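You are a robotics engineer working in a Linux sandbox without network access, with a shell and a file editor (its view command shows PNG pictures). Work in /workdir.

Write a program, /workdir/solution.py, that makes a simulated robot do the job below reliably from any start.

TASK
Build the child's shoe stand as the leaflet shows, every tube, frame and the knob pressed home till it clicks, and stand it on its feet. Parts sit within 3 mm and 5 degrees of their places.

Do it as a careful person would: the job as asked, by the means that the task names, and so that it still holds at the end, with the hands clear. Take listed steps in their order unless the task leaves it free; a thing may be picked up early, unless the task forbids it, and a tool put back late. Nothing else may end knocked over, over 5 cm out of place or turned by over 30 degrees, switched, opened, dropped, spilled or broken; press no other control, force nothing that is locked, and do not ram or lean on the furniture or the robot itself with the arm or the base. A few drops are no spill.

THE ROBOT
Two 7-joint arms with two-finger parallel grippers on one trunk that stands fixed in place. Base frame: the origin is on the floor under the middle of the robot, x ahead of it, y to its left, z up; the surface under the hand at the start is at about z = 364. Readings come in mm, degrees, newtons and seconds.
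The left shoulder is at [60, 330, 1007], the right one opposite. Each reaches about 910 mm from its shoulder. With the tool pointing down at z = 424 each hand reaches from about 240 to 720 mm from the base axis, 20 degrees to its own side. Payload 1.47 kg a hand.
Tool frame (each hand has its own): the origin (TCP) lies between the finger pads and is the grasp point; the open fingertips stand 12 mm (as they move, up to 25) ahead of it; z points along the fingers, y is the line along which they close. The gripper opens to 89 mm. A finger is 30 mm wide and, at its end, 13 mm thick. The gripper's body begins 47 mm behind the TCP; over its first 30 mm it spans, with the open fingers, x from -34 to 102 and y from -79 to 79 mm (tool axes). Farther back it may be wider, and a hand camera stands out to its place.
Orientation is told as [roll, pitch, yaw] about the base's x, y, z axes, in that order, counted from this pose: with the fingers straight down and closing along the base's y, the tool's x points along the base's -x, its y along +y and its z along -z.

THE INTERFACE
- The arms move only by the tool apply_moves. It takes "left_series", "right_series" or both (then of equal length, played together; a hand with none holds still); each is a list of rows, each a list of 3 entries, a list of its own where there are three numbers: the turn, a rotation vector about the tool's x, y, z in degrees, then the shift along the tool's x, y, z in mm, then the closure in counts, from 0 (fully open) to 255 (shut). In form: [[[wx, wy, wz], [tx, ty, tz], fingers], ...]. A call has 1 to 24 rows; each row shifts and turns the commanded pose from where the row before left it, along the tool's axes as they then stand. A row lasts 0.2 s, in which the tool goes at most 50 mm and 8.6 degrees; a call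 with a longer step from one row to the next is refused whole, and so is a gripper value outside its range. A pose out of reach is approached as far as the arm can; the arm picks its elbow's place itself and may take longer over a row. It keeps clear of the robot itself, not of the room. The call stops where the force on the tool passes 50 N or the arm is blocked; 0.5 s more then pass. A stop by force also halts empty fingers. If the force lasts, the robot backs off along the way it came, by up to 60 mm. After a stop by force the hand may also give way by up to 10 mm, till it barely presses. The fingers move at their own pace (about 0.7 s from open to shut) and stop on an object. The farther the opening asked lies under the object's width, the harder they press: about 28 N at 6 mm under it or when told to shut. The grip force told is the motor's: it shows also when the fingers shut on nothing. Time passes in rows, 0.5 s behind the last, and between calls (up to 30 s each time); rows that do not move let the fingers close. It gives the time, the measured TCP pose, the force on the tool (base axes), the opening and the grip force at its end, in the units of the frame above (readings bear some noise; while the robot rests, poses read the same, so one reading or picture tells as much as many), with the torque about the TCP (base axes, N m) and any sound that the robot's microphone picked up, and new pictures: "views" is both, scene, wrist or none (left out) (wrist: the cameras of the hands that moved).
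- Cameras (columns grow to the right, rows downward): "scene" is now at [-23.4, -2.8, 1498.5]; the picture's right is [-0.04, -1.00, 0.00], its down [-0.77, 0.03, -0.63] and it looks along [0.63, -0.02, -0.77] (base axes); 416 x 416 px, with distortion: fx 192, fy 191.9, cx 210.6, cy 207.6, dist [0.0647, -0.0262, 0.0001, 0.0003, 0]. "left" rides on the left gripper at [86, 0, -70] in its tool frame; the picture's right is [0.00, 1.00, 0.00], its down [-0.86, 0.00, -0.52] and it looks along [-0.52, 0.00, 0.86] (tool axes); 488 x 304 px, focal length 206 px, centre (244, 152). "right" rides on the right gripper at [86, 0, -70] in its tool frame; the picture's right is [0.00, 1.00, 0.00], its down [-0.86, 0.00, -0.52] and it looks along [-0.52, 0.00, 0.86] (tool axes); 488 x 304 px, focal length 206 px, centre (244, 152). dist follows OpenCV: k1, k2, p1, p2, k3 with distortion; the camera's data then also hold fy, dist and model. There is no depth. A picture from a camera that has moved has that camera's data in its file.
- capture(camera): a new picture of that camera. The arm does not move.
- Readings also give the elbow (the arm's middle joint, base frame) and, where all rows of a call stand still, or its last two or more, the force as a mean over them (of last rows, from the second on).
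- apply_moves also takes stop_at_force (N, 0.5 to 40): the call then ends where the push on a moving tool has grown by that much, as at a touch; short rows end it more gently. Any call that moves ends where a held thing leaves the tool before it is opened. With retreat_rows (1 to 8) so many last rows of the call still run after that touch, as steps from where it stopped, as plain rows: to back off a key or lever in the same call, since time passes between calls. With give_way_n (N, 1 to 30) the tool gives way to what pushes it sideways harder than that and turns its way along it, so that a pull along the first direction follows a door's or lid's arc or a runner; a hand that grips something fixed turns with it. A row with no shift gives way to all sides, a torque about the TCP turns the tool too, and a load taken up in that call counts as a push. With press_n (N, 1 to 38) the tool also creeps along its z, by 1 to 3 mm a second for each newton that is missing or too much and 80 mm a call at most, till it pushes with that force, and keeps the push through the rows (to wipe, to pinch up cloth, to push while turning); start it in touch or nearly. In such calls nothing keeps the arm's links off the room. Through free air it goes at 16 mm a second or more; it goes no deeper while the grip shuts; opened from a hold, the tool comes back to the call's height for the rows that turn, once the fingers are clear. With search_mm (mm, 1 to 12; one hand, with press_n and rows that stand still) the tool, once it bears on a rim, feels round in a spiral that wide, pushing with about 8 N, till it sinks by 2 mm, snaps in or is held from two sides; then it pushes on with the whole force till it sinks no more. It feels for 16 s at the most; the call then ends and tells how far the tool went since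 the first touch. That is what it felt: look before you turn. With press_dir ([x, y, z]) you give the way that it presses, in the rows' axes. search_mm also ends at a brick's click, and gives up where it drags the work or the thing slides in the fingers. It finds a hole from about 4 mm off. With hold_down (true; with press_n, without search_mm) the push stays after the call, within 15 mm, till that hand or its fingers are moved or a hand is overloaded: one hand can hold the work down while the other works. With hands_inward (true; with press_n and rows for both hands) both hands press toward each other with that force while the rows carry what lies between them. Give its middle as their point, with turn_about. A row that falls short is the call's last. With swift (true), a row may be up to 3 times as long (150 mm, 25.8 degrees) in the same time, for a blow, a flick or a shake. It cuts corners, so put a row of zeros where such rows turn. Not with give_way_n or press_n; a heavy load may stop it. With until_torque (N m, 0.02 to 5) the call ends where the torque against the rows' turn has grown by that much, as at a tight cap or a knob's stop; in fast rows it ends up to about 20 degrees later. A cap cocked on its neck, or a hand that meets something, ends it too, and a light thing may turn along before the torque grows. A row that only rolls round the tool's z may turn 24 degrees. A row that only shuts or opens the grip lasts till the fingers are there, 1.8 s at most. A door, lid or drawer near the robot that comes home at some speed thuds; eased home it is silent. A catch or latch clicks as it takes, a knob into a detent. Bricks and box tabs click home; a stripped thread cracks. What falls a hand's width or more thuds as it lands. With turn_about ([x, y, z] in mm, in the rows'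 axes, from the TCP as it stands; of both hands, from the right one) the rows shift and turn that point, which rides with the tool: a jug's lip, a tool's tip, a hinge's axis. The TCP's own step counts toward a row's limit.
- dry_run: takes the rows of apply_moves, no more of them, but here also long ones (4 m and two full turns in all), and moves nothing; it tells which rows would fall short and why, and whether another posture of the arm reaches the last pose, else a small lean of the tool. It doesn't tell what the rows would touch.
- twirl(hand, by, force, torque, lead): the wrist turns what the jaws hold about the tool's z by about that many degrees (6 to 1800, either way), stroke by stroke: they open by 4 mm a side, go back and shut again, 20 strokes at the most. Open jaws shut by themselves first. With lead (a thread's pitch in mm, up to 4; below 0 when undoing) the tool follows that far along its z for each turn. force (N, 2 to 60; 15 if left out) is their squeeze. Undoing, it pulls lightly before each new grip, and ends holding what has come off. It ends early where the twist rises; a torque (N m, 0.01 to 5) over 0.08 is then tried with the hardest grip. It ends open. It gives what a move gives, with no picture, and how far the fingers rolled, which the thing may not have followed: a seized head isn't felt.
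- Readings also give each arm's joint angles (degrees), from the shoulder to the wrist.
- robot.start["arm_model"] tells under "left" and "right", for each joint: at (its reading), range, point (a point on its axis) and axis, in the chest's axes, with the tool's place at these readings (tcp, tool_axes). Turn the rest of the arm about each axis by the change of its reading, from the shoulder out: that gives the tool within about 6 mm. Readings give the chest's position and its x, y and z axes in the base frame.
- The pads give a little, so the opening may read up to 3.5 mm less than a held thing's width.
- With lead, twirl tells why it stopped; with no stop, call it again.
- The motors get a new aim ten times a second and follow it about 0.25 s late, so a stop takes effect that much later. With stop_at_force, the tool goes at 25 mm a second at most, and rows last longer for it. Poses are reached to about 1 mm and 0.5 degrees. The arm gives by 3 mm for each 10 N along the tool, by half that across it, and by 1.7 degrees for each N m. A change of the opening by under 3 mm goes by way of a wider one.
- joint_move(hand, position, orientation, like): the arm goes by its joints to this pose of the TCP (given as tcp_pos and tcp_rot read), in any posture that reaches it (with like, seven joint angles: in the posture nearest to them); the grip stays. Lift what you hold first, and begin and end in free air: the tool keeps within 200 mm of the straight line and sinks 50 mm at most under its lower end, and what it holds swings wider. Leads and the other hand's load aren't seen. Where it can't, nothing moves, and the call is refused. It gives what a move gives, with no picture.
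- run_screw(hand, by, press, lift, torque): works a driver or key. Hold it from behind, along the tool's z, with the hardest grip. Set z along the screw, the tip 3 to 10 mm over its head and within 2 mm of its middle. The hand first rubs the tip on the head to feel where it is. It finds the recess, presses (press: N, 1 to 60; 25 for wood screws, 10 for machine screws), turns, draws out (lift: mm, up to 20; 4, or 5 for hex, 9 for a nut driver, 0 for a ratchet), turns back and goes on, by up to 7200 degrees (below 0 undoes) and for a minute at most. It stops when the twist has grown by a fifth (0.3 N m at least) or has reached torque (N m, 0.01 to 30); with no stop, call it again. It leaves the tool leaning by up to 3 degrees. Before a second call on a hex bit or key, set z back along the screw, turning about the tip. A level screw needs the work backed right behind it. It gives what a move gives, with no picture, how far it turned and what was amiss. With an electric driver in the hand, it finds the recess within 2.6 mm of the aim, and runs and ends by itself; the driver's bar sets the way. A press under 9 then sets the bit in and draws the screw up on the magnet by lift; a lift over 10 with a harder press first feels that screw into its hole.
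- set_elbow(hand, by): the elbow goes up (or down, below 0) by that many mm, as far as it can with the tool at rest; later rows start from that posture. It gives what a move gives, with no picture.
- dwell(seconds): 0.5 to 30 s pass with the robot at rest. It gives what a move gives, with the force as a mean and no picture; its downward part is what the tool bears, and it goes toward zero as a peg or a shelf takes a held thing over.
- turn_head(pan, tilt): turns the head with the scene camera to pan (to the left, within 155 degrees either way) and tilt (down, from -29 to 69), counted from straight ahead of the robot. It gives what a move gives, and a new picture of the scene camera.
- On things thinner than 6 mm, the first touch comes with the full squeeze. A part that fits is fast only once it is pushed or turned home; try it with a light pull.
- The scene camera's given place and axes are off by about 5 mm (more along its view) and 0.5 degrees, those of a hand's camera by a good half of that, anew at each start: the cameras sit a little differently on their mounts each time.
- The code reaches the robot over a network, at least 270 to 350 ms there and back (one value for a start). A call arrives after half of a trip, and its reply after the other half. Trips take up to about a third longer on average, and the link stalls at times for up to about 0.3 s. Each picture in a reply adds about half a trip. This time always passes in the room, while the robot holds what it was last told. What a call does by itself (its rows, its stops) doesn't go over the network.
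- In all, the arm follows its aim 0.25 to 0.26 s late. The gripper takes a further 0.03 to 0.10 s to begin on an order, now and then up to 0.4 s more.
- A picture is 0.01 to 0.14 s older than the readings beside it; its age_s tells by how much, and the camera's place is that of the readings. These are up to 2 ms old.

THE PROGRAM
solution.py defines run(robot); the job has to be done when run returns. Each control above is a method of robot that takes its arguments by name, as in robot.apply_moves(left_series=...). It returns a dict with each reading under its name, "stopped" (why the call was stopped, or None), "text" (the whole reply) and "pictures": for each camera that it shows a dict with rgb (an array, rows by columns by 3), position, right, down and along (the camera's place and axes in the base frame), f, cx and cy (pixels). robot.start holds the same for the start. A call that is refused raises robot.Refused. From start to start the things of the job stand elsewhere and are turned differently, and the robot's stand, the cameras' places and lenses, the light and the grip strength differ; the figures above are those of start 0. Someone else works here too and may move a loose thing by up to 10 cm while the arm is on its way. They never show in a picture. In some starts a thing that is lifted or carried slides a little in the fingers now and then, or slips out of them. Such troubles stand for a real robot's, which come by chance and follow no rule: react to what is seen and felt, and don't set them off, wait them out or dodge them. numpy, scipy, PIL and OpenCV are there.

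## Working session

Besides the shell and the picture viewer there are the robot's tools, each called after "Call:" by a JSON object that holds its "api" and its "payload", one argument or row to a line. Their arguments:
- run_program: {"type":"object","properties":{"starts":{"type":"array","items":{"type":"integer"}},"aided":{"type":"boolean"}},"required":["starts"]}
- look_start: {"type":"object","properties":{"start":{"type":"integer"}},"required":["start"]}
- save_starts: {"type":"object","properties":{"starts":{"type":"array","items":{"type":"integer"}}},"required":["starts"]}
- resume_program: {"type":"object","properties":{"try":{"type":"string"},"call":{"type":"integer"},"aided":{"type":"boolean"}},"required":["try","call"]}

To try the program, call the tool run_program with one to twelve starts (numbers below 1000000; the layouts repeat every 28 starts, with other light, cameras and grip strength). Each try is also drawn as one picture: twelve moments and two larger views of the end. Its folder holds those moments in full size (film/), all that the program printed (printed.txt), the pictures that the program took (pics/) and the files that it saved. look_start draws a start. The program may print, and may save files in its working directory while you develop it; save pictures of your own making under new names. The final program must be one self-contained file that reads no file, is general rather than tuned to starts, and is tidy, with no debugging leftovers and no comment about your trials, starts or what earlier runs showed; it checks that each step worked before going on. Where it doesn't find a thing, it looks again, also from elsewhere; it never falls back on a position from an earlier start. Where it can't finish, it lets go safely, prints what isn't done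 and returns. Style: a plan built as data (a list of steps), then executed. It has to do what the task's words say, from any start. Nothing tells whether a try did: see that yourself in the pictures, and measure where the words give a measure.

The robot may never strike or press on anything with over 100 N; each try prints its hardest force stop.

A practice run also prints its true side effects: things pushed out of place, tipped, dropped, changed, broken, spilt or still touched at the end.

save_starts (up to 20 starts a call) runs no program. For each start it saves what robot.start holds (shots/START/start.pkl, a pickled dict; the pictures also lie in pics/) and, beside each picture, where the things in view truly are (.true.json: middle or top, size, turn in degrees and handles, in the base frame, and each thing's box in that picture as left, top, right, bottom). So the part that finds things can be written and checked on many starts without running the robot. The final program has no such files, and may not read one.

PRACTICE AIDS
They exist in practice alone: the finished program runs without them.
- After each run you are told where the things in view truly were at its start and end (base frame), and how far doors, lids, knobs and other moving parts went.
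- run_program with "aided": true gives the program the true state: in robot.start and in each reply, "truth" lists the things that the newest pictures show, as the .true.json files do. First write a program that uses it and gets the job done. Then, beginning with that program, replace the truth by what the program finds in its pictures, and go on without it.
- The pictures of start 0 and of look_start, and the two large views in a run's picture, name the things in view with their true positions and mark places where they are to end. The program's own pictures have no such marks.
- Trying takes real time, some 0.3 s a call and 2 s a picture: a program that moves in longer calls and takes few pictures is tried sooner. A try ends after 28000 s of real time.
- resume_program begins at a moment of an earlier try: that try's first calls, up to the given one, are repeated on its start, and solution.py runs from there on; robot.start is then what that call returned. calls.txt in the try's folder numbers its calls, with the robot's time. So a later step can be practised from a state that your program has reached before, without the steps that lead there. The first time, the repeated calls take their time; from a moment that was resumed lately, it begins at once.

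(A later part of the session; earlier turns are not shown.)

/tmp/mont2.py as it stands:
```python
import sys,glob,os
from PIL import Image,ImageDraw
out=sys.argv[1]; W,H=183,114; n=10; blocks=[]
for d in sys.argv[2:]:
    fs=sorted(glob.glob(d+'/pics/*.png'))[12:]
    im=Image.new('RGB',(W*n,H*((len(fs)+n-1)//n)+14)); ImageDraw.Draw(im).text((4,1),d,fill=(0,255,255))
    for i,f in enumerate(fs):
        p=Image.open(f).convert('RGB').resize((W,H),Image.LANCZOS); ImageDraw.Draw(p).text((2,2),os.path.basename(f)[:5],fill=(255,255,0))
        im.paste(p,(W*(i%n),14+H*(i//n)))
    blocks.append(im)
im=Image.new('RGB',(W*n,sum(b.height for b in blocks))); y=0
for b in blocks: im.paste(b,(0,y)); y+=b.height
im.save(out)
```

View /tmp/a.png

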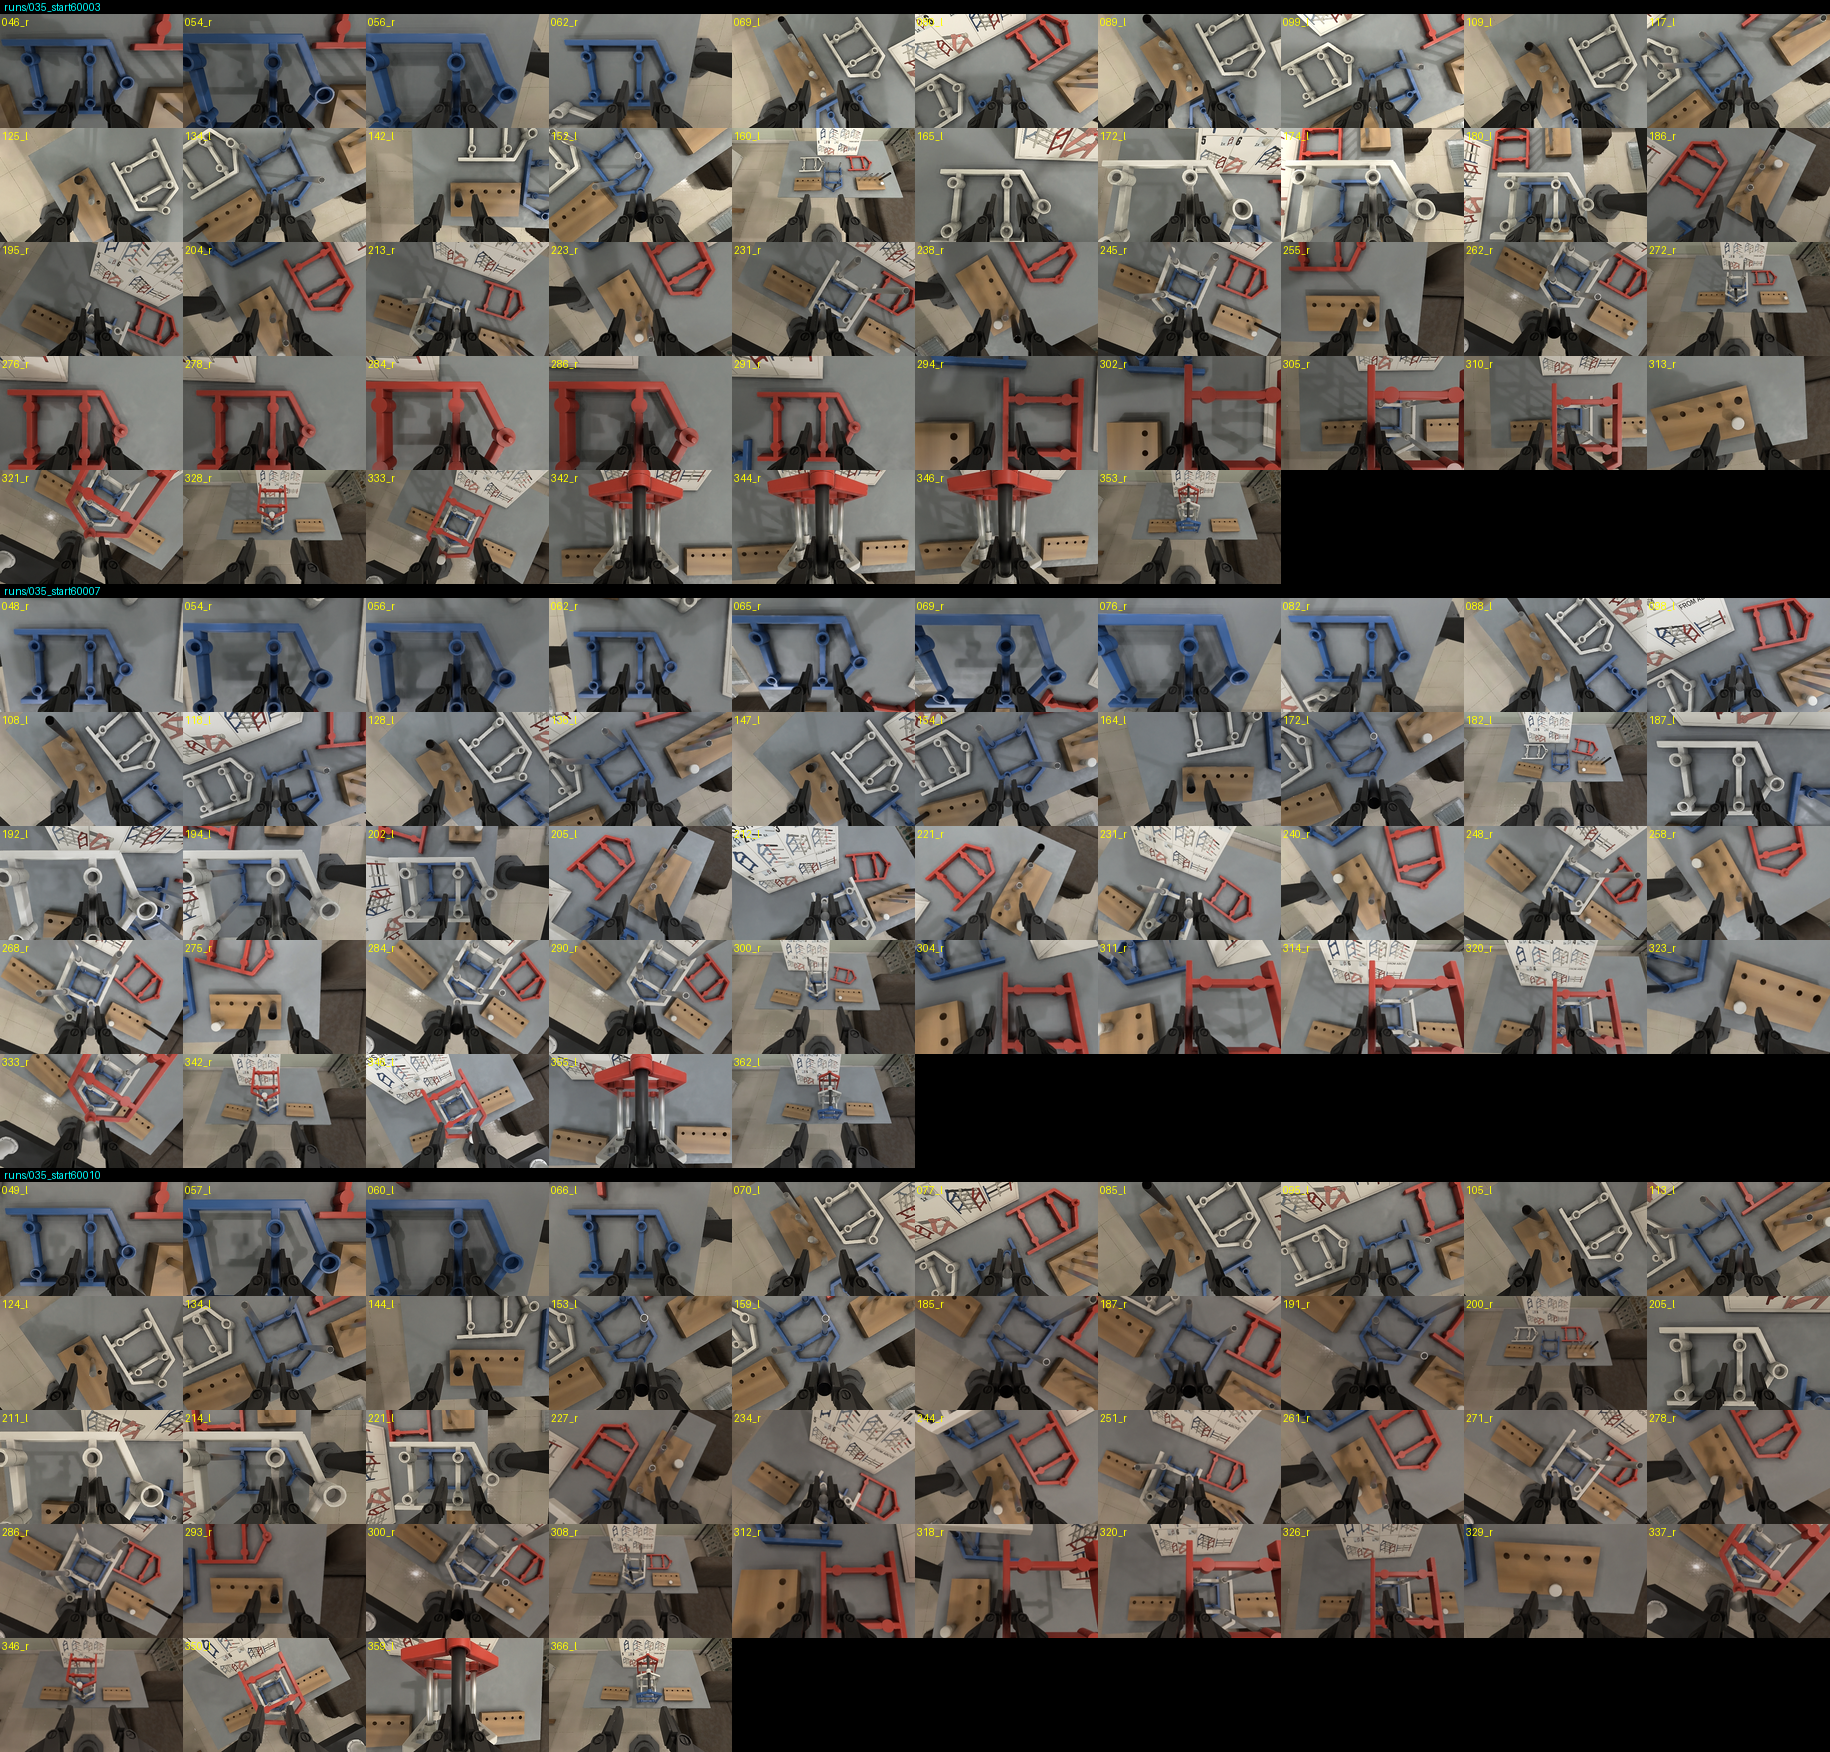

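```bash
cd /workdir && python /tmp/mont2.py /tmp/a.png runs/035_start60012 runs/035_start60009 runs/035_start60001 && cat > /tmp/kn.py <<'E'
import glob,sys,json,cv2,numpy as np
ims=[]
for d in sorted(glob.glob(sys.argv[1])):
    f=sorted(glob.glob(d+'/pics/*.png'))[-1]; im=cv2.imread(f)
    b,g,r=[im[...,i].astype(int) for i in range(3)]
    m=(r>g+45)&(r>b+45)&(g<b+22); m[:, :150]=0; m[:,340:]=0; m[150:]=0
    n,l,s,c=cv2.connectedComponentsWithStats(cv2.dilate(m.astype('uint8'),np.ones((3,3))))
    k=1+s[1:,4].argmax(); u=s[k,0]+s[k,2]//2; v=s[k,1]
    im=np.pad(im,((100,100),(100,100),(0,0)))[v+100-22:v+100+38,u+70:u+130]
    im=cv2.resize(im,None,fx=5,fy=5,interpolation=cv2.INTER_CUBIC); cv2.putText(im,d.split('start')[-1],(4,18),0,0.6,(0,255,255),2); ims.append(im)
ims+=[ims[0]*0]*(-len(ims)%6)
cv2.imwrite('/tmp/b.png',np.vstack([np.hstack(ims[i:i+6]) for i in range(0,len(ims),6)]))
E
python /tmp/kn.py 'runs/035*'
```

```text
(no output)
```

View /tmp/a.png

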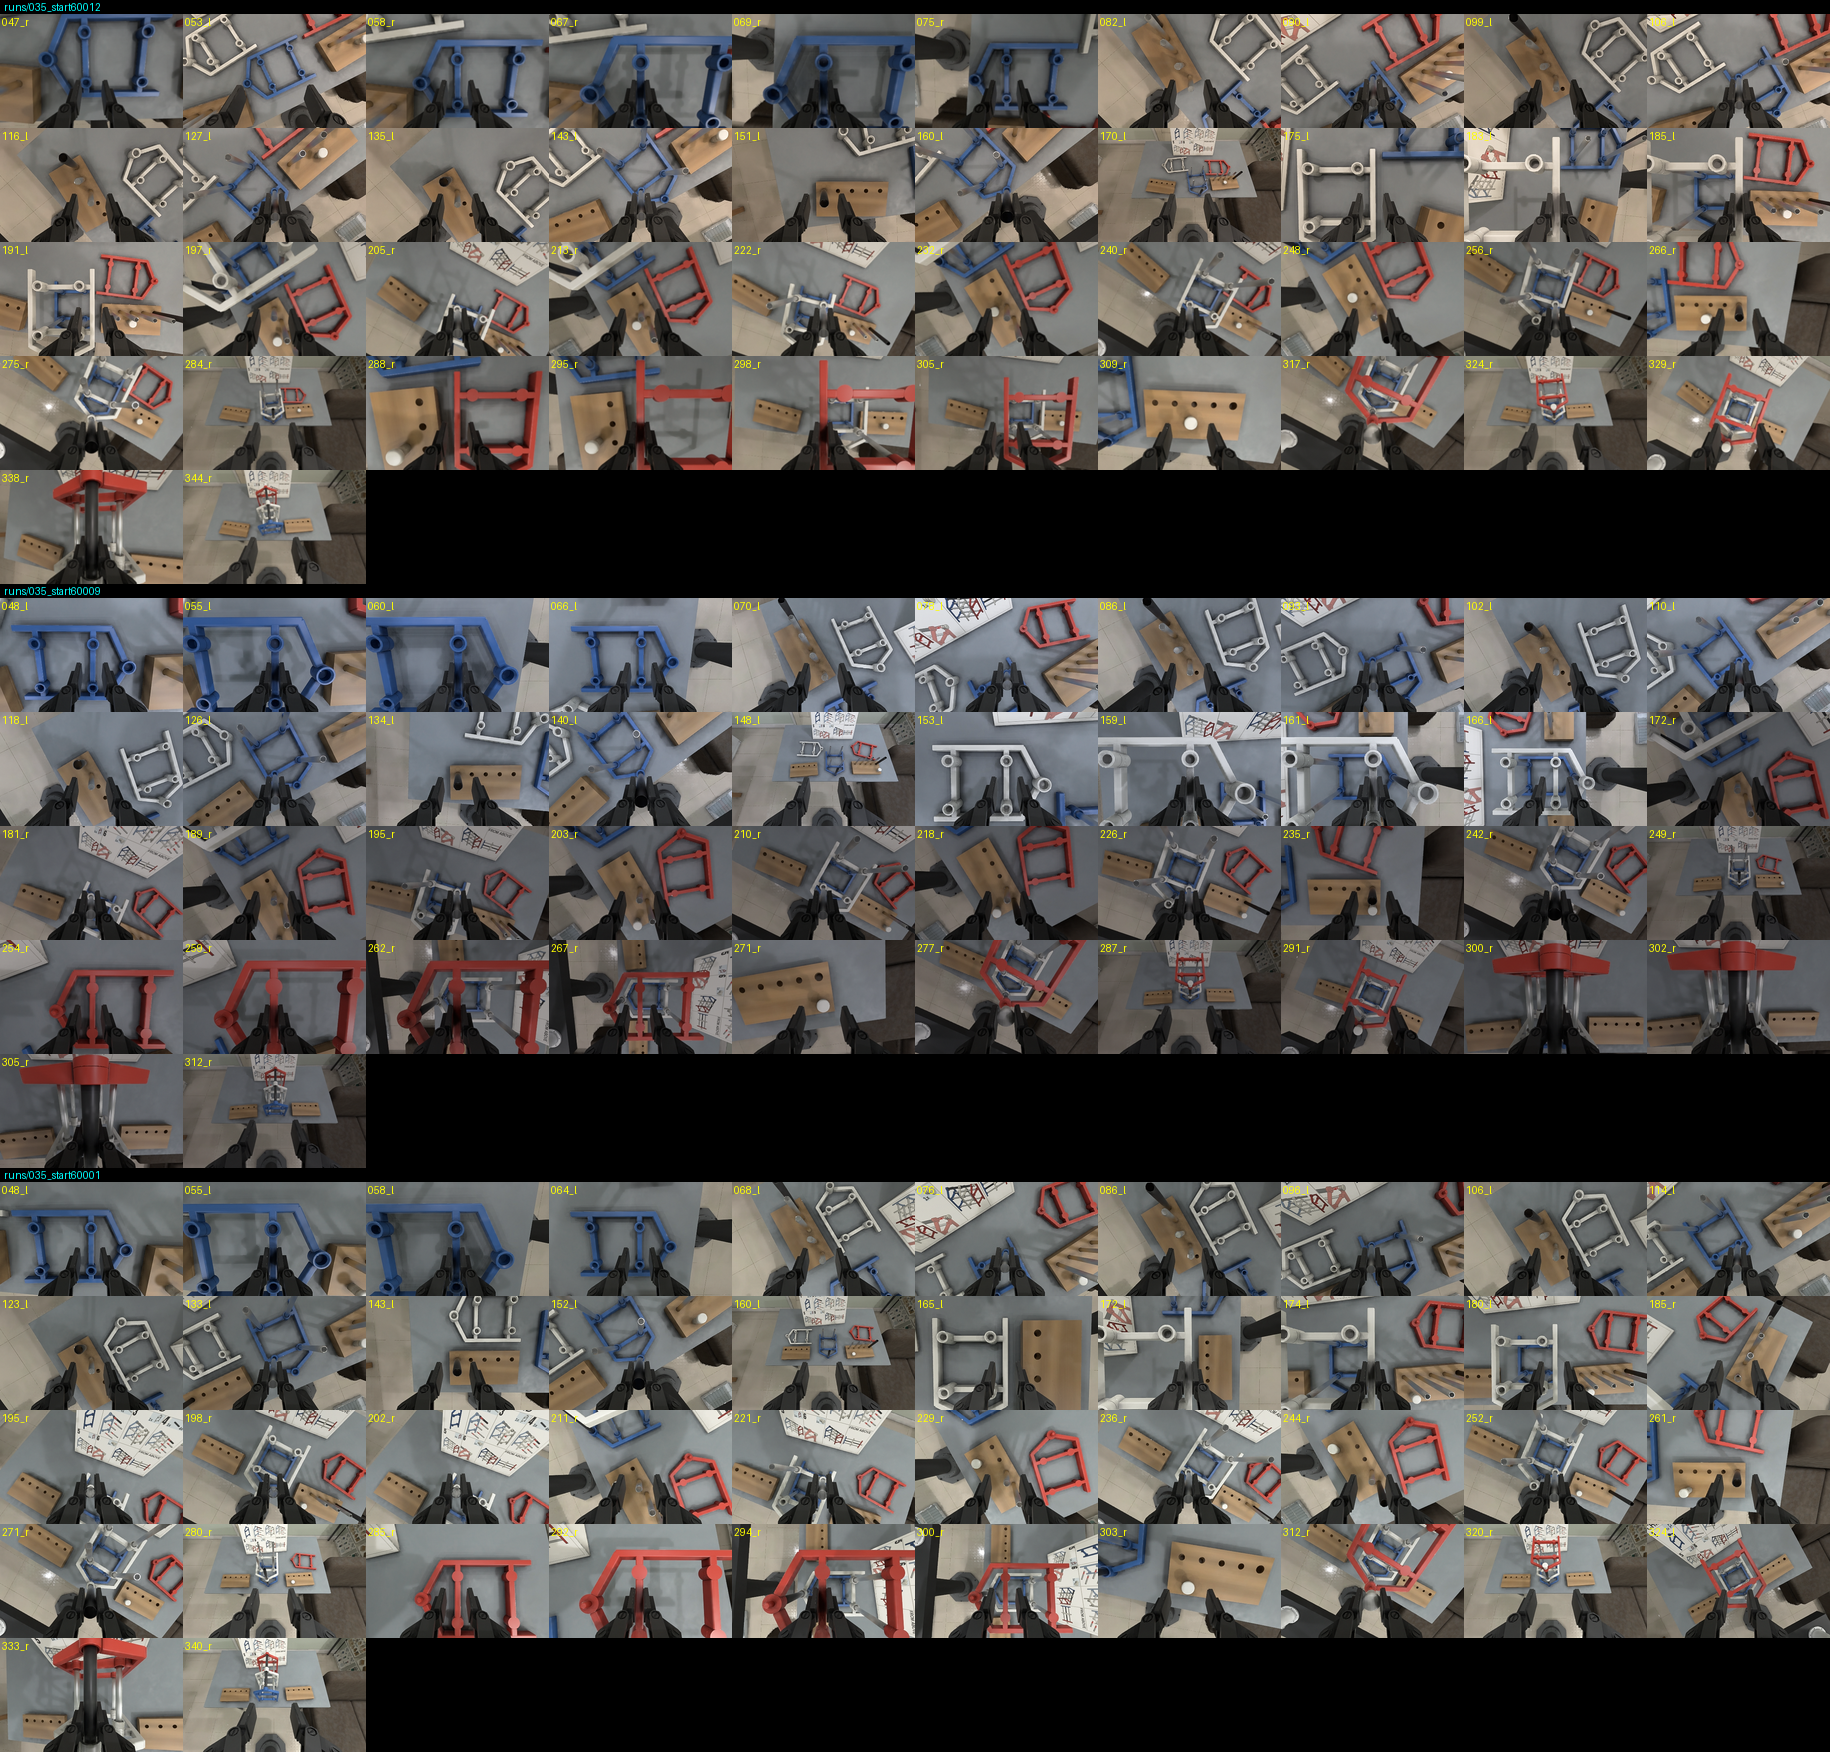

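View /tmp/b.png

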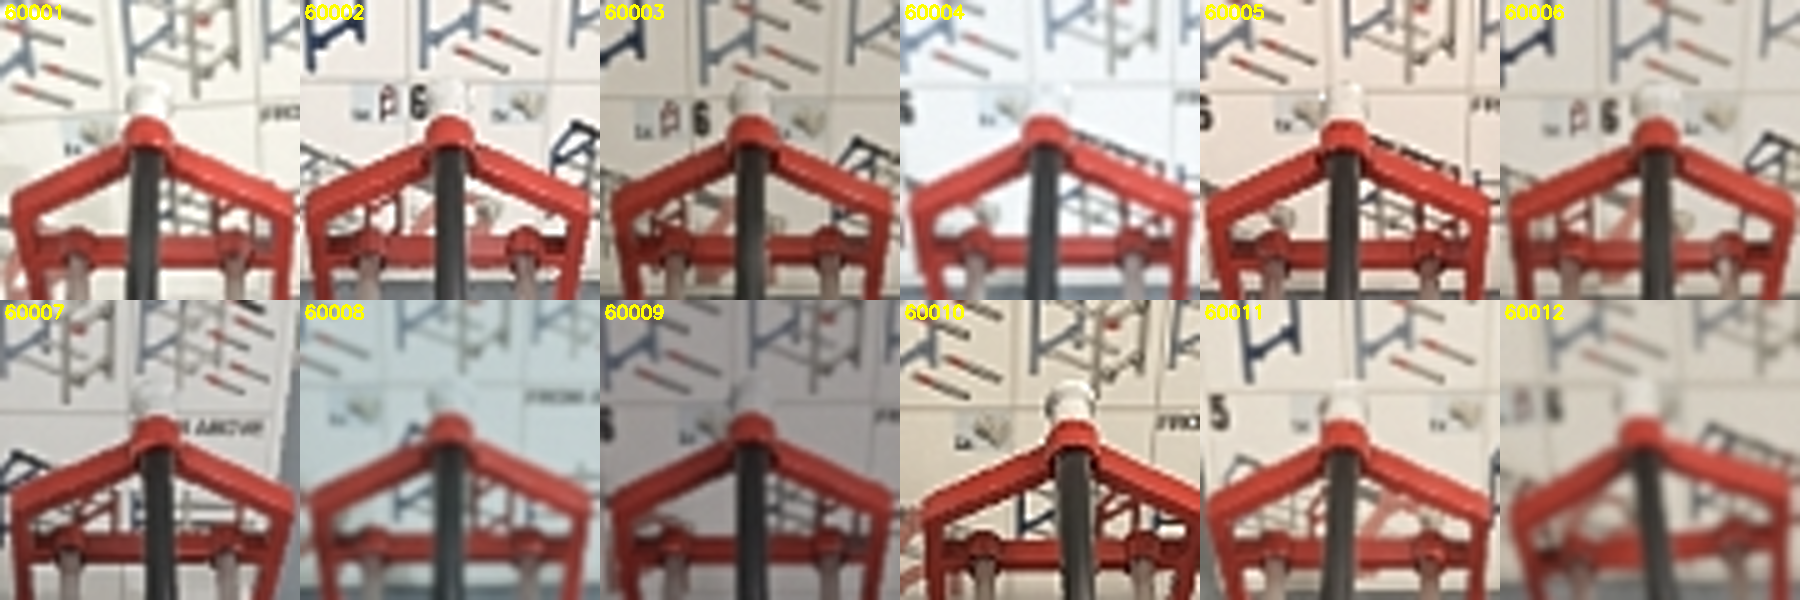

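Call:
{"api": "run_program", "payload": {
  "starts": [60013,60014,60015,60016,60017,60018,60019,60020,60021,60022,60023,60024]
}}

```text
start 60013: the program ran to its end; ended at 638 s after 321 calls; force stops 0; side effects: none; picture: runs/036_start60013/film.png
truly, at the start (base frame, mm): blue side frame middle [691.0, -96.0, 750.0], turned -88.0 degrees; shelf tube middle [658.0, 83.0, 815.0], turned -91.0 degrees; shelf tube middle [659.0, 130.0, 815.0], turned -91.0 degrees; shelf tube middle [660.0, 177.0, 815.0], turned -91.0 degrees; shelf tube middle [661.0, 224.0, 815.0], turned -91.0 degrees; handrail tube middle [662.0, 271.0, 815.0], turned -91.0 degrees; white middle frame middle [830.0, 150.0, 755.0], turned -88.0 degrees; shelf tube middle [673.0, -270.0, 815.0], turned -92.0 degrees; shelf tube middle [671.0, -317.0, 815.0], turned -92.0 degrees; shelf tube middle [669.0, -364.0, 815.0], turned -92.0 degrees; shelf tube middle [668.0, -411.0, 815.0], turned -92.0 degrees; handrail tube middle [666.0, -458.0, 815.0], turned -92.0 degrees; red side frame middle [847.0, -330.0, 755.0], turned -88.0 degrees; hanging knob middle [621.0, -302.0, 782.0], turned -141.0 degrees
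truly, at the end (base frame, mm): blue side frame middle [574.0, -64.0, 865.0], turned -75.0 degrees; shelf tube middle [642.0, -111.0, 785.0], turned 88.0 degrees; shelf tube middle [642.0, -15.0, 785.0], turned -89.0 degrees; shelf tube middle [642.0, -112.0, 900.0], turned 90.0 degrees; shelf tube middle [642.0, -16.0, 900.0], turned -58.0 degrees; handrail tube middle [642.0, -64.0, 975.0], turned -90.0 degrees; white middle frame middle [715.0, -63.0, 865.0], turned -61.0 degrees; shelf tube middle [788.0, -15.0, 785.0], turned -90.0 degrees; shelf tube middle [789.0, -111.0, 785.0], turned -90.0 degrees; shelf tube middle [788.0, -15.0, 900.0], turned -90.0 degrees; shelf tube middle [789.0, -111.0, 900.0], turned -90.0 degrees; handrail tube middle [789.0, -63.0, 975.0], turned -90.0 degrees; red side frame middle [861.0, -63.0, 865.0], turned 25.0 degrees; hanging knob middle [880.0, -62.0, 975.0], turned -90.0 degrees; parts board middle [639.0, -363.0, 753.0], turned -92.0 degrees
The shoe stand is built and stands on its feet.

start 60014: the program ran to its end; ended at 642 s after 330 calls; force stops 0; side effects: none; picture: runs/036_start60014/film.png
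truly, at the start (base frame, mm): blue side frame middle [660.0, 5.0, 750.0], turned -90.0 degrees; shelf tube middle [651.0, 186.0, 815.0], turned -94.0 degrees; shelf tube middle [654.0, 233.0, 815.0], turned -94.0 degrees; shelf tube middle [657.0, 280.0, 815.0], turned -94.0 degrees; shelf tube middle [660.0, 327.0, 815.0], turned -94.0 degrees; handrail tube middle [663.0, 374.0, 815.0], turned -94.0 degrees; white middle frame middle [835.0, 283.0, 755.0], turned 86.0 degrees; shelf tube middle [677.0, -175.0, 815.0], turned -92.0 degrees; shelf tube middle [675.0, -222.0, 815.0], turned -92.0 degrees; shelf tube middle [674.0, -269.0, 815.0], turned -92.0 degrees; shelf tube middle [672.0, -316.0, 815.0], turned -92.0 degrees; handrail tube middle [671.0, -363.0, 815.0], turned -92.0 degrees; red side frame middle [808.0, -235.0, 755.0], turned -90.0 degrees; hanging knob middle [632.0, -333.0, 782.0], turned 56.0 degrees
truly, at the end (base frame, mm): blue side frame middle [573.0, 1.0, 865.0], turned 75.0 degrees; shelf tube middle [641.0, -48.0, 785.0], turned -88.0 degrees; shelf tube middle [641.0, 48.0, 785.0], turned -90.0 degrees; shelf tube middle [641.0, -47.0, 900.0], turned 89.0 degrees; shelf tube middle [641.0, 49.0, 900.0], turned -89.0 degrees; handrail tube middle [641.0, 1.0, 975.0], turned -90.0 degrees; white middle frame middle [714.0, 0.0, 865.0], turned -67.0 degrees; shelf tube middle [787.0, -47.0, 785.0], turned -91.0 degrees; shelf tube middle [788.0, 48.0, 900.0], turned -90.0 degrees; shelf tube middle [787.0, -48.0, 900.0], turned -90.0 degrees; handrail tube middle [788.0, 0.0, 975.0], turned -90.0 degrees; red side frame middle [860.0, 0.0, 865.0], turned 20.0 degrees; hanging knob middle [879.0, 0.0, 975.0], turned 90.0 degrees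; parts board middle [627.0, 282.0, 753.0], turned -94.0 degrees; parts board middle [644.0, -268.0, 753.0], turned -92.0 degrees
The shoe stand is built and stands on its feet.

start 60015: the program ran to its end; ended at 549 s after 285 calls; force stops 0; side effects: none; picture: runs/036_start60015/film.png
truly, at the start (base frame, mm): blue side frame middle [665.0, -12.0, 750.0], turned -89.0 degrees; shelf tube middle [666.0, 190.0, 815.0], turned -88.0 degrees; shelf tube middle [665.0, 237.0, 815.0], turned -88.0 degrees; shelf tube middle [664.0, 284.0, 815.0], turned -88.0 degrees; shelf tube middle [662.0, 331.0, 815.0], turned -88.0 degrees; handrail tube middle [661.0, 378.0, 815.0], turned -88.0 degrees; white middle frame middle [807.0, 232.0, 755.0], turned -89.0 degrees; shelf tube middle [660.0, -181.0, 815.0], turned -90.0 degrees; shelf tube middle [660.0, -228.0, 815.0], turned -90.0 degrees; shelf tube middle [660.0, -275.0, 815.0], turned -90.0 degrees; shelf tube middle [660.0, -322.0, 815.0], turned -90.0 degrees; handrail tube middle [660.0, -369.0, 815.0], turned -90.0 degrees; red side frame middle [819.0, -248.0, 755.0], turned -89.0 degrees; hanging knob middle [584.0, -170.0, 782.0], turned 85.0 degrees
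truly, at the end (base frame, mm): blue side frame middle [573.0, -13.0, 865.0], turned -92.0 degrees; shelf tube middle [641.0, -61.0, 785.0], turned -88.0 degrees; shelf tube middle [641.0, 35.0, 785.0], turned -90.0 degrees; shelf tube middle [641.0, -61.0, 900.0], turned 89.0 degrees; shelf tube middle [641.0, 35.0, 900.0], turned -89.0 degrees; handrail tube middle [641.0, -13.0, 975.0], turned -90.0 degrees; white middle frame middle [714.0, -13.0, 865.0], turned -145.0 degrees; shelf tube middle [787.0, 35.0, 785.0], turned -90.0 degrees; shelf tube middle [787.0, -61.0, 785.0], turned -90.0 degrees; shelf tube middle [787.0, 35.0, 900.0], turned -90.0 degrees; shelf tube middle [787.0, -61.0, 900.0], turned -90.0 degrees; handrail tube middle [787.0, -13.0, 975.0], turned -90.0 degrees; red side frame middle [860.0, -13.0, 865.0], turned 91.0 degrees; hanging knob middle [879.0, -13.0, 975.0], turned 90.0 degrees; parts board middle [630.0, -275.0, 753.0], turned -90.0 degrees; parts board middle [633.0, 284.0, 753.0], turned -88.0 degrees
The shoe stand is built and stands on its feet.

start 60016: the program ran to its end; ended at 570 s after 294 calls; force stops 0; side effects: none; picture: runs/036_start60016/film.png
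truly, at the start (base frame, mm): blue side frame middle [686.0, 11.0, 750.0], turned -95.0 degrees; shelf tube middle [674.0, 204.0, 815.0], turned -87.0 degrees; shelf tube middle [672.0, 251.0, 815.0], turned -87.0 degrees; shelf tube middle [670.0, 298.0, 815.0], turned -87.0 degrees; shelf tube middle [667.0, 345.0, 815.0], turned -87.0 degrees; handrail tube middle [665.0, 392.0, 815.0], turned -87.0 degrees; white middle frame middle [852.0, 239.0, 755.0], turned -95.0 degrees; shelf tube middle [669.0, -178.0, 815.0], turned -93.0 degrees; shelf tube middle [667.0, -225.0, 815.0], turned -93.0 degrees; shelf tube middle [664.0, -272.0, 815.0], turned -93.0 degrees; shelf tube middle [661.0, -319.0, 815.0], turned -93.0 degrees; handrail tube middle [659.0, -366.0, 815.0], turned -93.0 degrees; red side frame middle [815.0, -240.0, 755.0], turned -95.0 degrees; hanging knob middle [598.0, -258.0, 782.0], turned -128.0 degrees
truly, at the end (base frame, mm): blue side frame middle [572.0, 22.0, 865.0], turned 76.0 degrees; shelf tube middle [640.0, -26.0, 785.0], turned 34.0 degrees; shelf tube middle [640.0, 70.0, 785.0], turned -90.0 degrees; shelf tube middle [640.0, -26.0, 900.0], turned 89.0 degrees; shelf tube middle [640.0, 70.0, 900.0], turned -90.0 degrees; handrail tube middle [640.0, 22.0, 975.0], turned -90.0 degrees; white middle frame middle [713.0, 21.0, 865.0], turned -69.0 degrees; shelf tube middle [786.0, -27.0, 785.0], turned -90.0 degrees; shelf tube middle [786.0, 69.0, 900.0], turned -90.0 degrees; shelf tube middle [786.0, -27.0, 900.0], turned -90.0 degrees; handrail tube middle [786.0, 21.0, 975.0], turned -90.0 degrees; red side frame middle [859.0, 20.0, 865.0], turned 5.0 degrees; hanging knob middle [877.0, 20.0, 975.0], turned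 -90.0 degrees; parts board middle [639.0, 297.0, 753.0], turned -87.0 degrees; parts board middle [634.0, -270.0, 753.0], turned -93.0 degrees
The shoe stand is built and stands on its feet.

start 60017: the program ran to its end; ended at 564 s after 289 calls; force stops 0; side effects: none; picture: runs/036_start60017/film.png
truly, at the start (base frame, mm): blue side frame middle [681.0, 7.0, 750.0], turned -90.0 degrees; shelf tube middle [640.0, 204.0, 815.0], turned -95.0 degrees; shelf tube middle [644.0, 251.0, 815.0], turned -95.0 degrees; shelf tube middle [648.0, 298.0, 815.0], turned -95.0 degrees; shelf tube middle [652.0, 345.0, 815.0], turned -95.0 degrees; handrail tube middle [656.0, 391.0, 815.0], turned -95.0 degrees; white middle frame middle [828.0, 247.0, 755.0], turned -90.0 degrees; shelf tube middle [667.0, -180.0, 815.0], turned -90.0 degrees; shelf tube middle [667.0, -227.0, 815.0], turned -90.0 degrees; shelf tube middle [667.0, -274.0, 815.0], turned -90.0 degrees; shelf tube middle [666.0, -321.0, 815.0], turned -90.0 degrees; handrail tube middle [666.0, -368.0, 815.0], turned -90.0 degrees; red side frame middle [830.0, -233.0, 755.0], turned -90.0 degrees; hanging knob middle [602.0, -314.0, 782.0], turned 179.0 degrees
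truly, at the end (base frame, mm): blue side frame middle [572.0, 0.0, 865.0], turned -79.0 degrees; shelf tube middle [640.0, -48.0, 785.0], turned -88.0 degrees; shelf tube middle [640.0, 48.0, 785.0], turned -89.0 degrees; shelf tube middle [640.0, -48.0, 900.0], turned 86.0 degrees; shelf tube middle [640.0, 48.0, 900.0], turned -88.0 degrees; handrail tube middle [640.0, 0.0, 975.0], turned -90.0 degrees; white middle frame middle [713.0, 0.0, 865.0], turned -73.0 degrees; shelf tube middle [786.0, 48.0, 785.0], turned -95.0 degrees; shelf tube middle [786.0, -48.0, 900.0], turned -90.0 degrees; handrail tube middle [786.0, 0.0, 975.0], turned -90.0 degrees; red side frame middle [859.0, 0.0, 865.0], turned 62.0 degrees; parts board middle [618.0, 300.0, 753.0], turned -95.0 degrees; parts board middle [637.0, -274.0, 753.0], turned -90.0 degrees
The shoe stand is built and stands on its feet.

start 60018: the program ran to its end; ended at 611 s after 312 calls; force stops 0; side effects: none; picture: runs/036_start60018/film.png
truly, at the start (base frame, mm): blue side frame middle [681.0, -8.0, 750.0], turned 176.0 degrees; shelf tube middle [664.0, 198.0, 815.0], turned -89.0 degrees; shelf tube middle [663.0, 245.0, 815.0], turned -89.0 degrees; shelf tube middle [662.0, 292.0, 815.0], turned -89.0 degrees; shelf tube middle [660.0, 339.0, 815.0], turned -89.0 degrees; handrail tube middle [659.0, 386.0, 815.0], turned -89.0 degrees; white middle frame middle [859.0, 272.0, 755.0], turned 89.0 degrees; shelf tube middle [671.0, -194.0, 815.0], turned -87.0 degrees; shelf tube middle [673.0, -241.0, 815.0], turned -87.0 degrees; shelf tube middle [675.0, -288.0, 815.0], turned -87.0 degrees; shelf tube middle [678.0, -335.0, 815.0], turned -87.0 degrees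; handrail tube middle [680.0, -382.0, 815.0], turned -87.0 degrees; red side frame middle [823.0, -270.0, 755.0], turned 92.0 degrees; hanging knob middle [598.0, -202.0, 782.0], turned -22.0 degrees
truly, at the end (base frame, mm): blue side frame middle [570.0, -1.0, 865.0], turned -100.0 degrees; shelf tube middle [638.0, -49.0, 785.0], turned -89.0 degrees; shelf tube middle [638.0, 47.0, 785.0], turned -90.0 degrees; shelf tube middle [638.0, -49.0, 900.0], turned 89.0 degrees; shelf tube middle [638.0, 47.0, 900.0], turned -90.0 degrees; handrail tube middle [638.0, -1.0, 975.0], turned -90.0 degrees; white middle frame middle [712.0, -1.0, 865.0], turned -106.0 degrees; shelf tube middle [785.0, -49.0, 785.0], turned -90.0 degrees; shelf tube middle [785.0, 47.0, 900.0], turned -90.0 degrees; shelf tube middle [785.0, -49.0, 900.0], turned -90.0 degrees; handrail tube middle [785.0, -1.0, 975.0], turned -90.0 degrees; red side frame middle [857.0, -1.0, 865.0], turned 98.0 degrees; hanging knob middle [876.0, -1.0, 975.0], turned -90.0 degrees; parts board middle [631.0, 292.0, 753.0], turned -88.0 degrees; parts board middle [646.0, -290.0, 753.0], turned -87.0 degrees
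The shoe stand is built and stands on its feet.

start 60019: the program ran to its end; ended at 689 s after 340 calls; force stops 0; side effects: none; picture: runs/036_start60019/film.png
truly, at the start (base frame, mm): blue side frame middle [665.0, 8.0, 750.0], turned -85.0 degrees; shelf tube middle [658.0, 202.0, 815.0], turned -82.0 degrees; shelf tube middle [651.0, 248.0, 815.0], turned -82.0 degrees; shelf tube middle [645.0, 295.0, 815.0], turned -82.0 degrees; shelf tube middle [638.0, 341.0, 815.0], turned -82.0 degrees; handrail tube middle [631.0, 388.0, 815.0], turned -82.0 degrees; white middle frame middle [870.0, 359.0, 755.0], turned -87.0 degrees; shelf tube middle [671.0, -182.0, 815.0], turned -92.0 degrees; shelf tube middle [670.0, -229.0, 815.0], turned -92.0 degrees; shelf tube middle [668.0, -276.0, 815.0], turned -92.0 degrees; shelf tube middle [667.0, -323.0, 815.0], turned -92.0 degrees; handrail tube middle [665.0, -370.0, 815.0], turned -92.0 degrees; red side frame middle [834.0, -218.0, 755.0], turned -85.0 degrees; hanging knob middle [614.0, -358.0, 782.0], turned 165.0 degrees
truly, at the end (base frame, mm): blue side frame middle [575.0, 0.0, 865.0], turned 76.0 degrees; shelf tube middle [643.0, -48.0, 785.0], turned -88.0 degrees; shelf tube middle [642.0, 48.0, 785.0], turned -89.0 degrees; shelf tube middle [643.0, -48.0, 900.0], turned 91.0 degrees; shelf tube middle [642.0, 48.0, 900.0], turned -89.0 degrees; handrail tube middle [643.0, 0.0, 975.0], turned -89.0 degrees; white middle frame middle [716.0, 1.0, 865.0], turned -72.0 degrees; shelf tube middle [789.0, -46.0, 785.0], turned -89.0 degrees; shelf tube middle [789.0, 50.0, 900.0], turned -89.0 degrees; shelf tube middle [789.0, -46.0, 900.0], turned -89.0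 degrees; handrail tube middle [789.0, 2.0, 975.0], turned -89.0 degrees; red side frame middle [862.0, 2.0, 865.0], turned 13.0 degrees; hanging knob middle [880.0, 2.0, 975.0], turned -89.0 degrees; parts board middle [615.0, 290.0, 753.0], turned -82.0 degrees; parts board middle [638.0, -275.0, 753.0], turned -92.0 degrees
The shoe stand is built and stands on its feet.

start 60020: the program ran to its end; ended at 578 s after 297 calls; force stops 0; side effects: none; picture: runs/036_start60020/film.png
truly, at the start (base frame, mm): blue side frame middle [632.0, -2.0, 750.0], turned -95.0 degrees; shelf tube middle [655.0, 182.0, 815.0], turned -85.0 degrees; shelf tube middle [651.0, 228.0, 815.0], turned -85.0 degrees; shelf tube middle [648.0, 275.0, 815.0], turned -85.0 degrees; shelf tube middle [644.0, 322.0, 815.0], turned -85.0 degrees; handrail tube middle [640.0, 369.0, 815.0], turned -85.0 degrees; white middle frame middle [824.0, 362.0, 755.0], turned -109.0 degrees; shelf tube middle [652.0, -191.0, 815.0], turned -77.0 degrees; shelf tube middle [663.0, -237.0, 815.0], turned -77.0 degrees; shelf tube middle [674.0, -283.0, 815.0], turned -77.0 degrees; shelf tube middle [684.0, -329.0, 815.0], turned -77.0 degrees; handrail tube middle [695.0, -374.0, 815.0], turned -77.0 degrees; red side frame middle [861.0, -245.0, 755.0], turned 90.0 degrees; hanging knob middle [634.0, -279.0, 782.0], turned 23.0 degrees
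truly, at the end (base frame, mm): blue side frame middle [576.0, 3.0, 865.0], turned -77.0 degrees; shelf tube middle [645.0, -44.0, 785.0], turned -87.0 degrees; shelf tube middle [644.0, 52.0, 785.0], turned -88.0 degrees; shelf tube middle [645.0, -44.0, 900.0], turned 88.0 degrees; shelf tube middle [644.0, 52.0, 900.0], turned -88.0 degrees; handrail tube middle [644.0, 3.0, 975.0], turned -89.0 degrees; white middle frame middle [717.0, 5.0, 865.0], turned -69.0 degrees; shelf tube middle [791.0, -42.0, 785.0], turned -89.0 degrees; shelf tube middle [790.0, 53.0, 900.0], turned -89.0 degrees; shelf tube middle [791.0, -43.0, 900.0], turned -89.0 degrees; handrail tube middle [791.0, 5.0, 975.0], turned -89.0 degrees; red side frame middle [863.0, 6.0, 865.0], turned 52.0 degrees; hanging knob middle [882.0, 7.0, 975.0], turned 91.0 degrees; parts board middle [618.0, 273.0, 753.0], turned -85.0 degrees; parts board middle [644.0, -290.0, 753.0], turned -77.0 degrees
The shoe stand is built and stands on its feet.

start 60021: the program ran to its end; ended at 643 s after 323 calls; force stops 0; side effects: none; picture: runs/036_start60021/film.png
truly, at the start (base frame, mm): blue side frame middle [722.0, 105.0, 750.0], turned -94.0 degrees; shelf tube middle [699.0, 298.0, 815.0], turned -97.0 degrees; shelf tube middle [705.0, 344.0, 815.0], turned -97.0 degrees; shelf tube middle [710.0, 391.0, 815.0], turned -97.0 degrees; shelf tube middle [716.0, 438.0, 815.0], turned -97.0 degrees; handrail tube middle [722.0, 484.0, 815.0], turned -97.0 degrees; white middle frame middle [887.0, 334.0, 755.0], turned -94.0 degrees; shelf tube middle [710.0, -81.0, 815.0], turned -90.0 degrees; shelf tube middle [710.0, -128.0, 815.0], turned -90.0 degrees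; shelf tube middle [710.0, -175.0, 815.0], turned -90.0 degrees; shelf tube middle [710.0, -222.0, 815.0], turned -90.0 degrees; handrail tube middle [710.0, -269.0, 815.0], turned -90.0 degrees; red side frame middle [852.0, -145.0, 755.0], turned -94.0 degrees; hanging knob middle [664.0, -81.0, 782.0], turned 155.0 degrees; parts board middle [681.0, 395.0, 753.0], turned -97.0 degrees
truly, at the end (base frame, mm): blue side frame middle [617.0, 91.0, 865.0], turned 163.0 degrees; shelf tube middle [686.0, 43.0, 785.0], turned -89.0 degrees; shelf tube middle [685.0, 139.0, 785.0], turned -89.0 degrees; shelf tube middle [686.0, 43.0, 900.0], turned -89.0 degrees; shelf tube middle [685.0, 139.0, 900.0], turned -89.0 degrees; handrail tube middle [685.0, 91.0, 975.0], turned -90.0 degrees; white middle frame middle [758.0, 92.0, 865.0], turned -110.0 degrees; shelf tube middle [831.0, 140.0, 785.0], turned -90.0 degrees; shelf tube middle [831.0, 140.0, 900.0], turned -90.0 degrees; shelf tube middle [832.0, 44.0, 900.0], turned -90.0 degrees; handrail tube middle [831.0, 92.0, 975.0], turned -90.0 degrees; red side frame middle [904.0, 93.0, 865.0], turned 103.0 degrees; hanging knob middle [923.0, 93.0, 975.0], turned 90.0 degrees; parts board middle [680.0, 395.0, 753.0], turned -97.0 degrees
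The shoe stand is built and stands on its feet.

start 60022: the program ran to its end; ended at 575 s after 294 calls; force stops 0; side effects: none; picture: runs/036_start60022/film.png
truly, at the start (base frame, mm): blue side frame middle [660.0, 5.0, 750.0], turned -90.0 degrees; shelf tube middle [673.0, 205.0, 815.0], turned -82.0 degrees; shelf tube middle [667.0, 251.0, 815.0], turned -82.0 degrees; shelf tube middle [661.0, 298.0, 815.0], turned -82.0 degrees; shelf tube middle [654.0, 345.0, 815.0], turned -82.0 degrees; handrail tube middle [648.0, 391.0, 815.0], turned -82.0 degrees; white middle frame middle [808.0, 245.0, 755.0], turned -90.0 degrees; shelf tube middle [660.0, -181.0, 815.0], turned -90.0 degrees; shelf tube middle [660.0, -228.0, 815.0], turned -90.0 degrees; shelf tube middle [660.0, -275.0, 815.0], turned -90.0 degrees; shelf tube middle [660.0, -322.0, 815.0], turned -90.0 degrees; handrail tube middle [660.0, -369.0, 815.0], turned -90.0 degrees; red side frame middle [864.0, -335.0, 755.0], turned 164.0 degrees; hanging knob middle [592.0, -305.0, 782.0], turned 73.0 degrees; parts board middle [630.0, -275.0, 753.0], turned -90.0 degrees
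truly, at the end (base frame, mm): blue side frame middle [556.0, 0.0, 865.0], turned 170.0 degrees; shelf tube middle [624.0, -48.0, 785.0], turned 89.0 degrees; shelf tube middle [624.0, 48.0, 785.0], turned -90.0 degrees; shelf tube middle [624.0, -48.0, 900.0], turned 89.0 degrees; shelf tube middle [624.0, 48.0, 900.0], turned -89.0 degrees; handrail tube middle [624.0, 0.0, 975.0], turned -90.0 degrees; white middle frame middle [697.0, 0.0, 865.0], turned 118.0 degrees; shelf tube middle [770.0, -47.0, 785.0], turned -90.0 degrees; shelf tube middle [770.0, 49.0, 900.0], turned -90.0 degrees; shelf tube middle [770.0, -47.0, 900.0], turned -90.0 degrees; handrail tube middle [770.0, 1.0, 975.0], turned -90.0 degrees; red side frame middle [843.0, 1.0, 865.0], turned -104.0 degrees; hanging knob middle [861.0, 1.0, 975.0], turned 90.0 degrees; parts board middle [632.0, 294.0, 753.0], turned -83.0 degrees; parts board middle [625.0, -276.0, 753.0], turned -89.0 degrees
The shoe stand is built and stands on its feet.

start 60023: the program ran to its end; ended at 595 s after 305 calls; force stops 0; side effects: none; picture: runs/036_start60023/film.png
truly, at the start (base frame, mm): blue side frame middle [641.0, 8.0, 750.0], turned -91.0 degrees; shelf tube middle [647.0, 186.0, 815.0], turned -85.0 degrees; shelf tube middle [642.0, 233.0, 815.0], turned -85.0 degrees; shelf tube middle [638.0, 279.0, 815.0], turned -85.0 degrees; shelf tube middle [633.0, 326.0, 815.0], turned -85.0 degrees; handrail tube middle [629.0, 373.0, 815.0], turned -85.0 degrees; white middle frame middle [792.0, 246.0, 755.0], turned -91.0 degrees; shelf tube middle [660.0, -181.0, 815.0], turned -90.0 degrees; shelf tube middle [660.0, -228.0, 815.0], turned -90.0 degrees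; shelf tube middle [660.0, -275.0, 815.0], turned -90.0 degrees; shelf tube middle [660.0, -322.0, 815.0], turned -90.0 degrees; handrail tube middle [660.0, -369.0, 815.0], turned -90.0 degrees; red side frame middle [811.0, -331.0, 755.0], turned -79.0 degrees; hanging knob middle [586.0, -290.0, 782.0], turned -65.0 degrees
truly, at the end (base frame, mm): blue side frame middle [574.0, -2.0, 865.0], turned 97.0 degrees; shelf tube middle [642.0, -51.0, 785.0], turned -89.0 degrees; shelf tube middle [642.0, 45.0, 785.0], turned -90.0 degrees; shelf tube middle [642.0, -51.0, 900.0], turned 89.0 degrees; shelf tube middle [642.0, 45.0, 900.0], turned -90.0 degrees; handrail tube middle [642.0, -3.0, 975.0], turned -90.0 degrees; white middle frame middle [715.0, -3.0, 865.0], turned -94.0 degrees; shelf tube middle [788.0, 45.0, 785.0], turned -103.0 degrees; handrail tube middle [788.0, -3.0, 975.0], turned -90.0 degrees; red side frame middle [860.0, -3.0, 865.0], turned 93.0 degrees; parts board middle [608.0, 277.0, 753.0], turned -85.0 degrees; parts board middle [631.0, -275.0, 753.0], turned -90.0 degrees
The shoe stand is built and stands on its feet.

start 60024: the program ran to its end; ended at 542 s after 285 calls; force stops 0; side effects: none; picture: runs/036_start60024/film.png
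truly, at the start (base frame, mm): blue side frame middle [655.0, 101.0, 750.0], turned -89.0 degrees; shelf tube middle [648.0, 276.0, 815.0], turned -90.0 degrees; shelf tube middle [648.0, 323.0, 815.0], turned -90.0 degrees; handrail tube middle [649.0, 464.0, 815.0], turned -90.0 degrees; white middle frame middle [784.0, 482.0, 755.0], turned -92.0 degrees; shelf tube middle [670.0, -171.0, 815.0], turned -91.0 degrees; shelf tube middle [670.0, -218.0, 815.0], turned -91.0 degrees; handrail tube middle [670.0, -265.0, 815.0], turned -91.0 degrees; red side frame middle [808.0, -135.0, 755.0], turned -89.0 degrees
truly, at the end (base frame, mm): blue side frame middle [567.0, 100.0, 865.0], turned 76.0 degrees; shelf tube middle [635.0, 149.0, 785.0], turned -89.0 degrees; shelf tube middle [636.0, 53.0, 900.0], turned -89.0 degrees; shelf tube middle [635.0, 149.0, 900.0], turned -89.0 degrees; handrail tube middle [635.0, 101.0, 975.0], turned -89.0 degrees; white middle frame middle [708.0, 102.0, 865.0], turned 24.0 degrees; shelf tube middle [781.0, 151.0, 785.0], turned -89.0 degrees; shelf tube middle [781.0, 151.0, 900.0], turned -89.0 degrees; shelf tube middle [782.0, 55.0, 900.0], turned -89.0 degrees; handrail tube middle [781.0, 103.0, 975.0], turned -89.0 degrees; red side frame middle [854.0, 104.0, 865.0], turned -77.0 degrees; hanging knob middle [873.0, 104.0, 975.0], turned -90.0 degrees; parts board middle [619.0, 371.0, 753.0], turned -90.0 degrees
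The shoe stand is built and stands on its feet.
```

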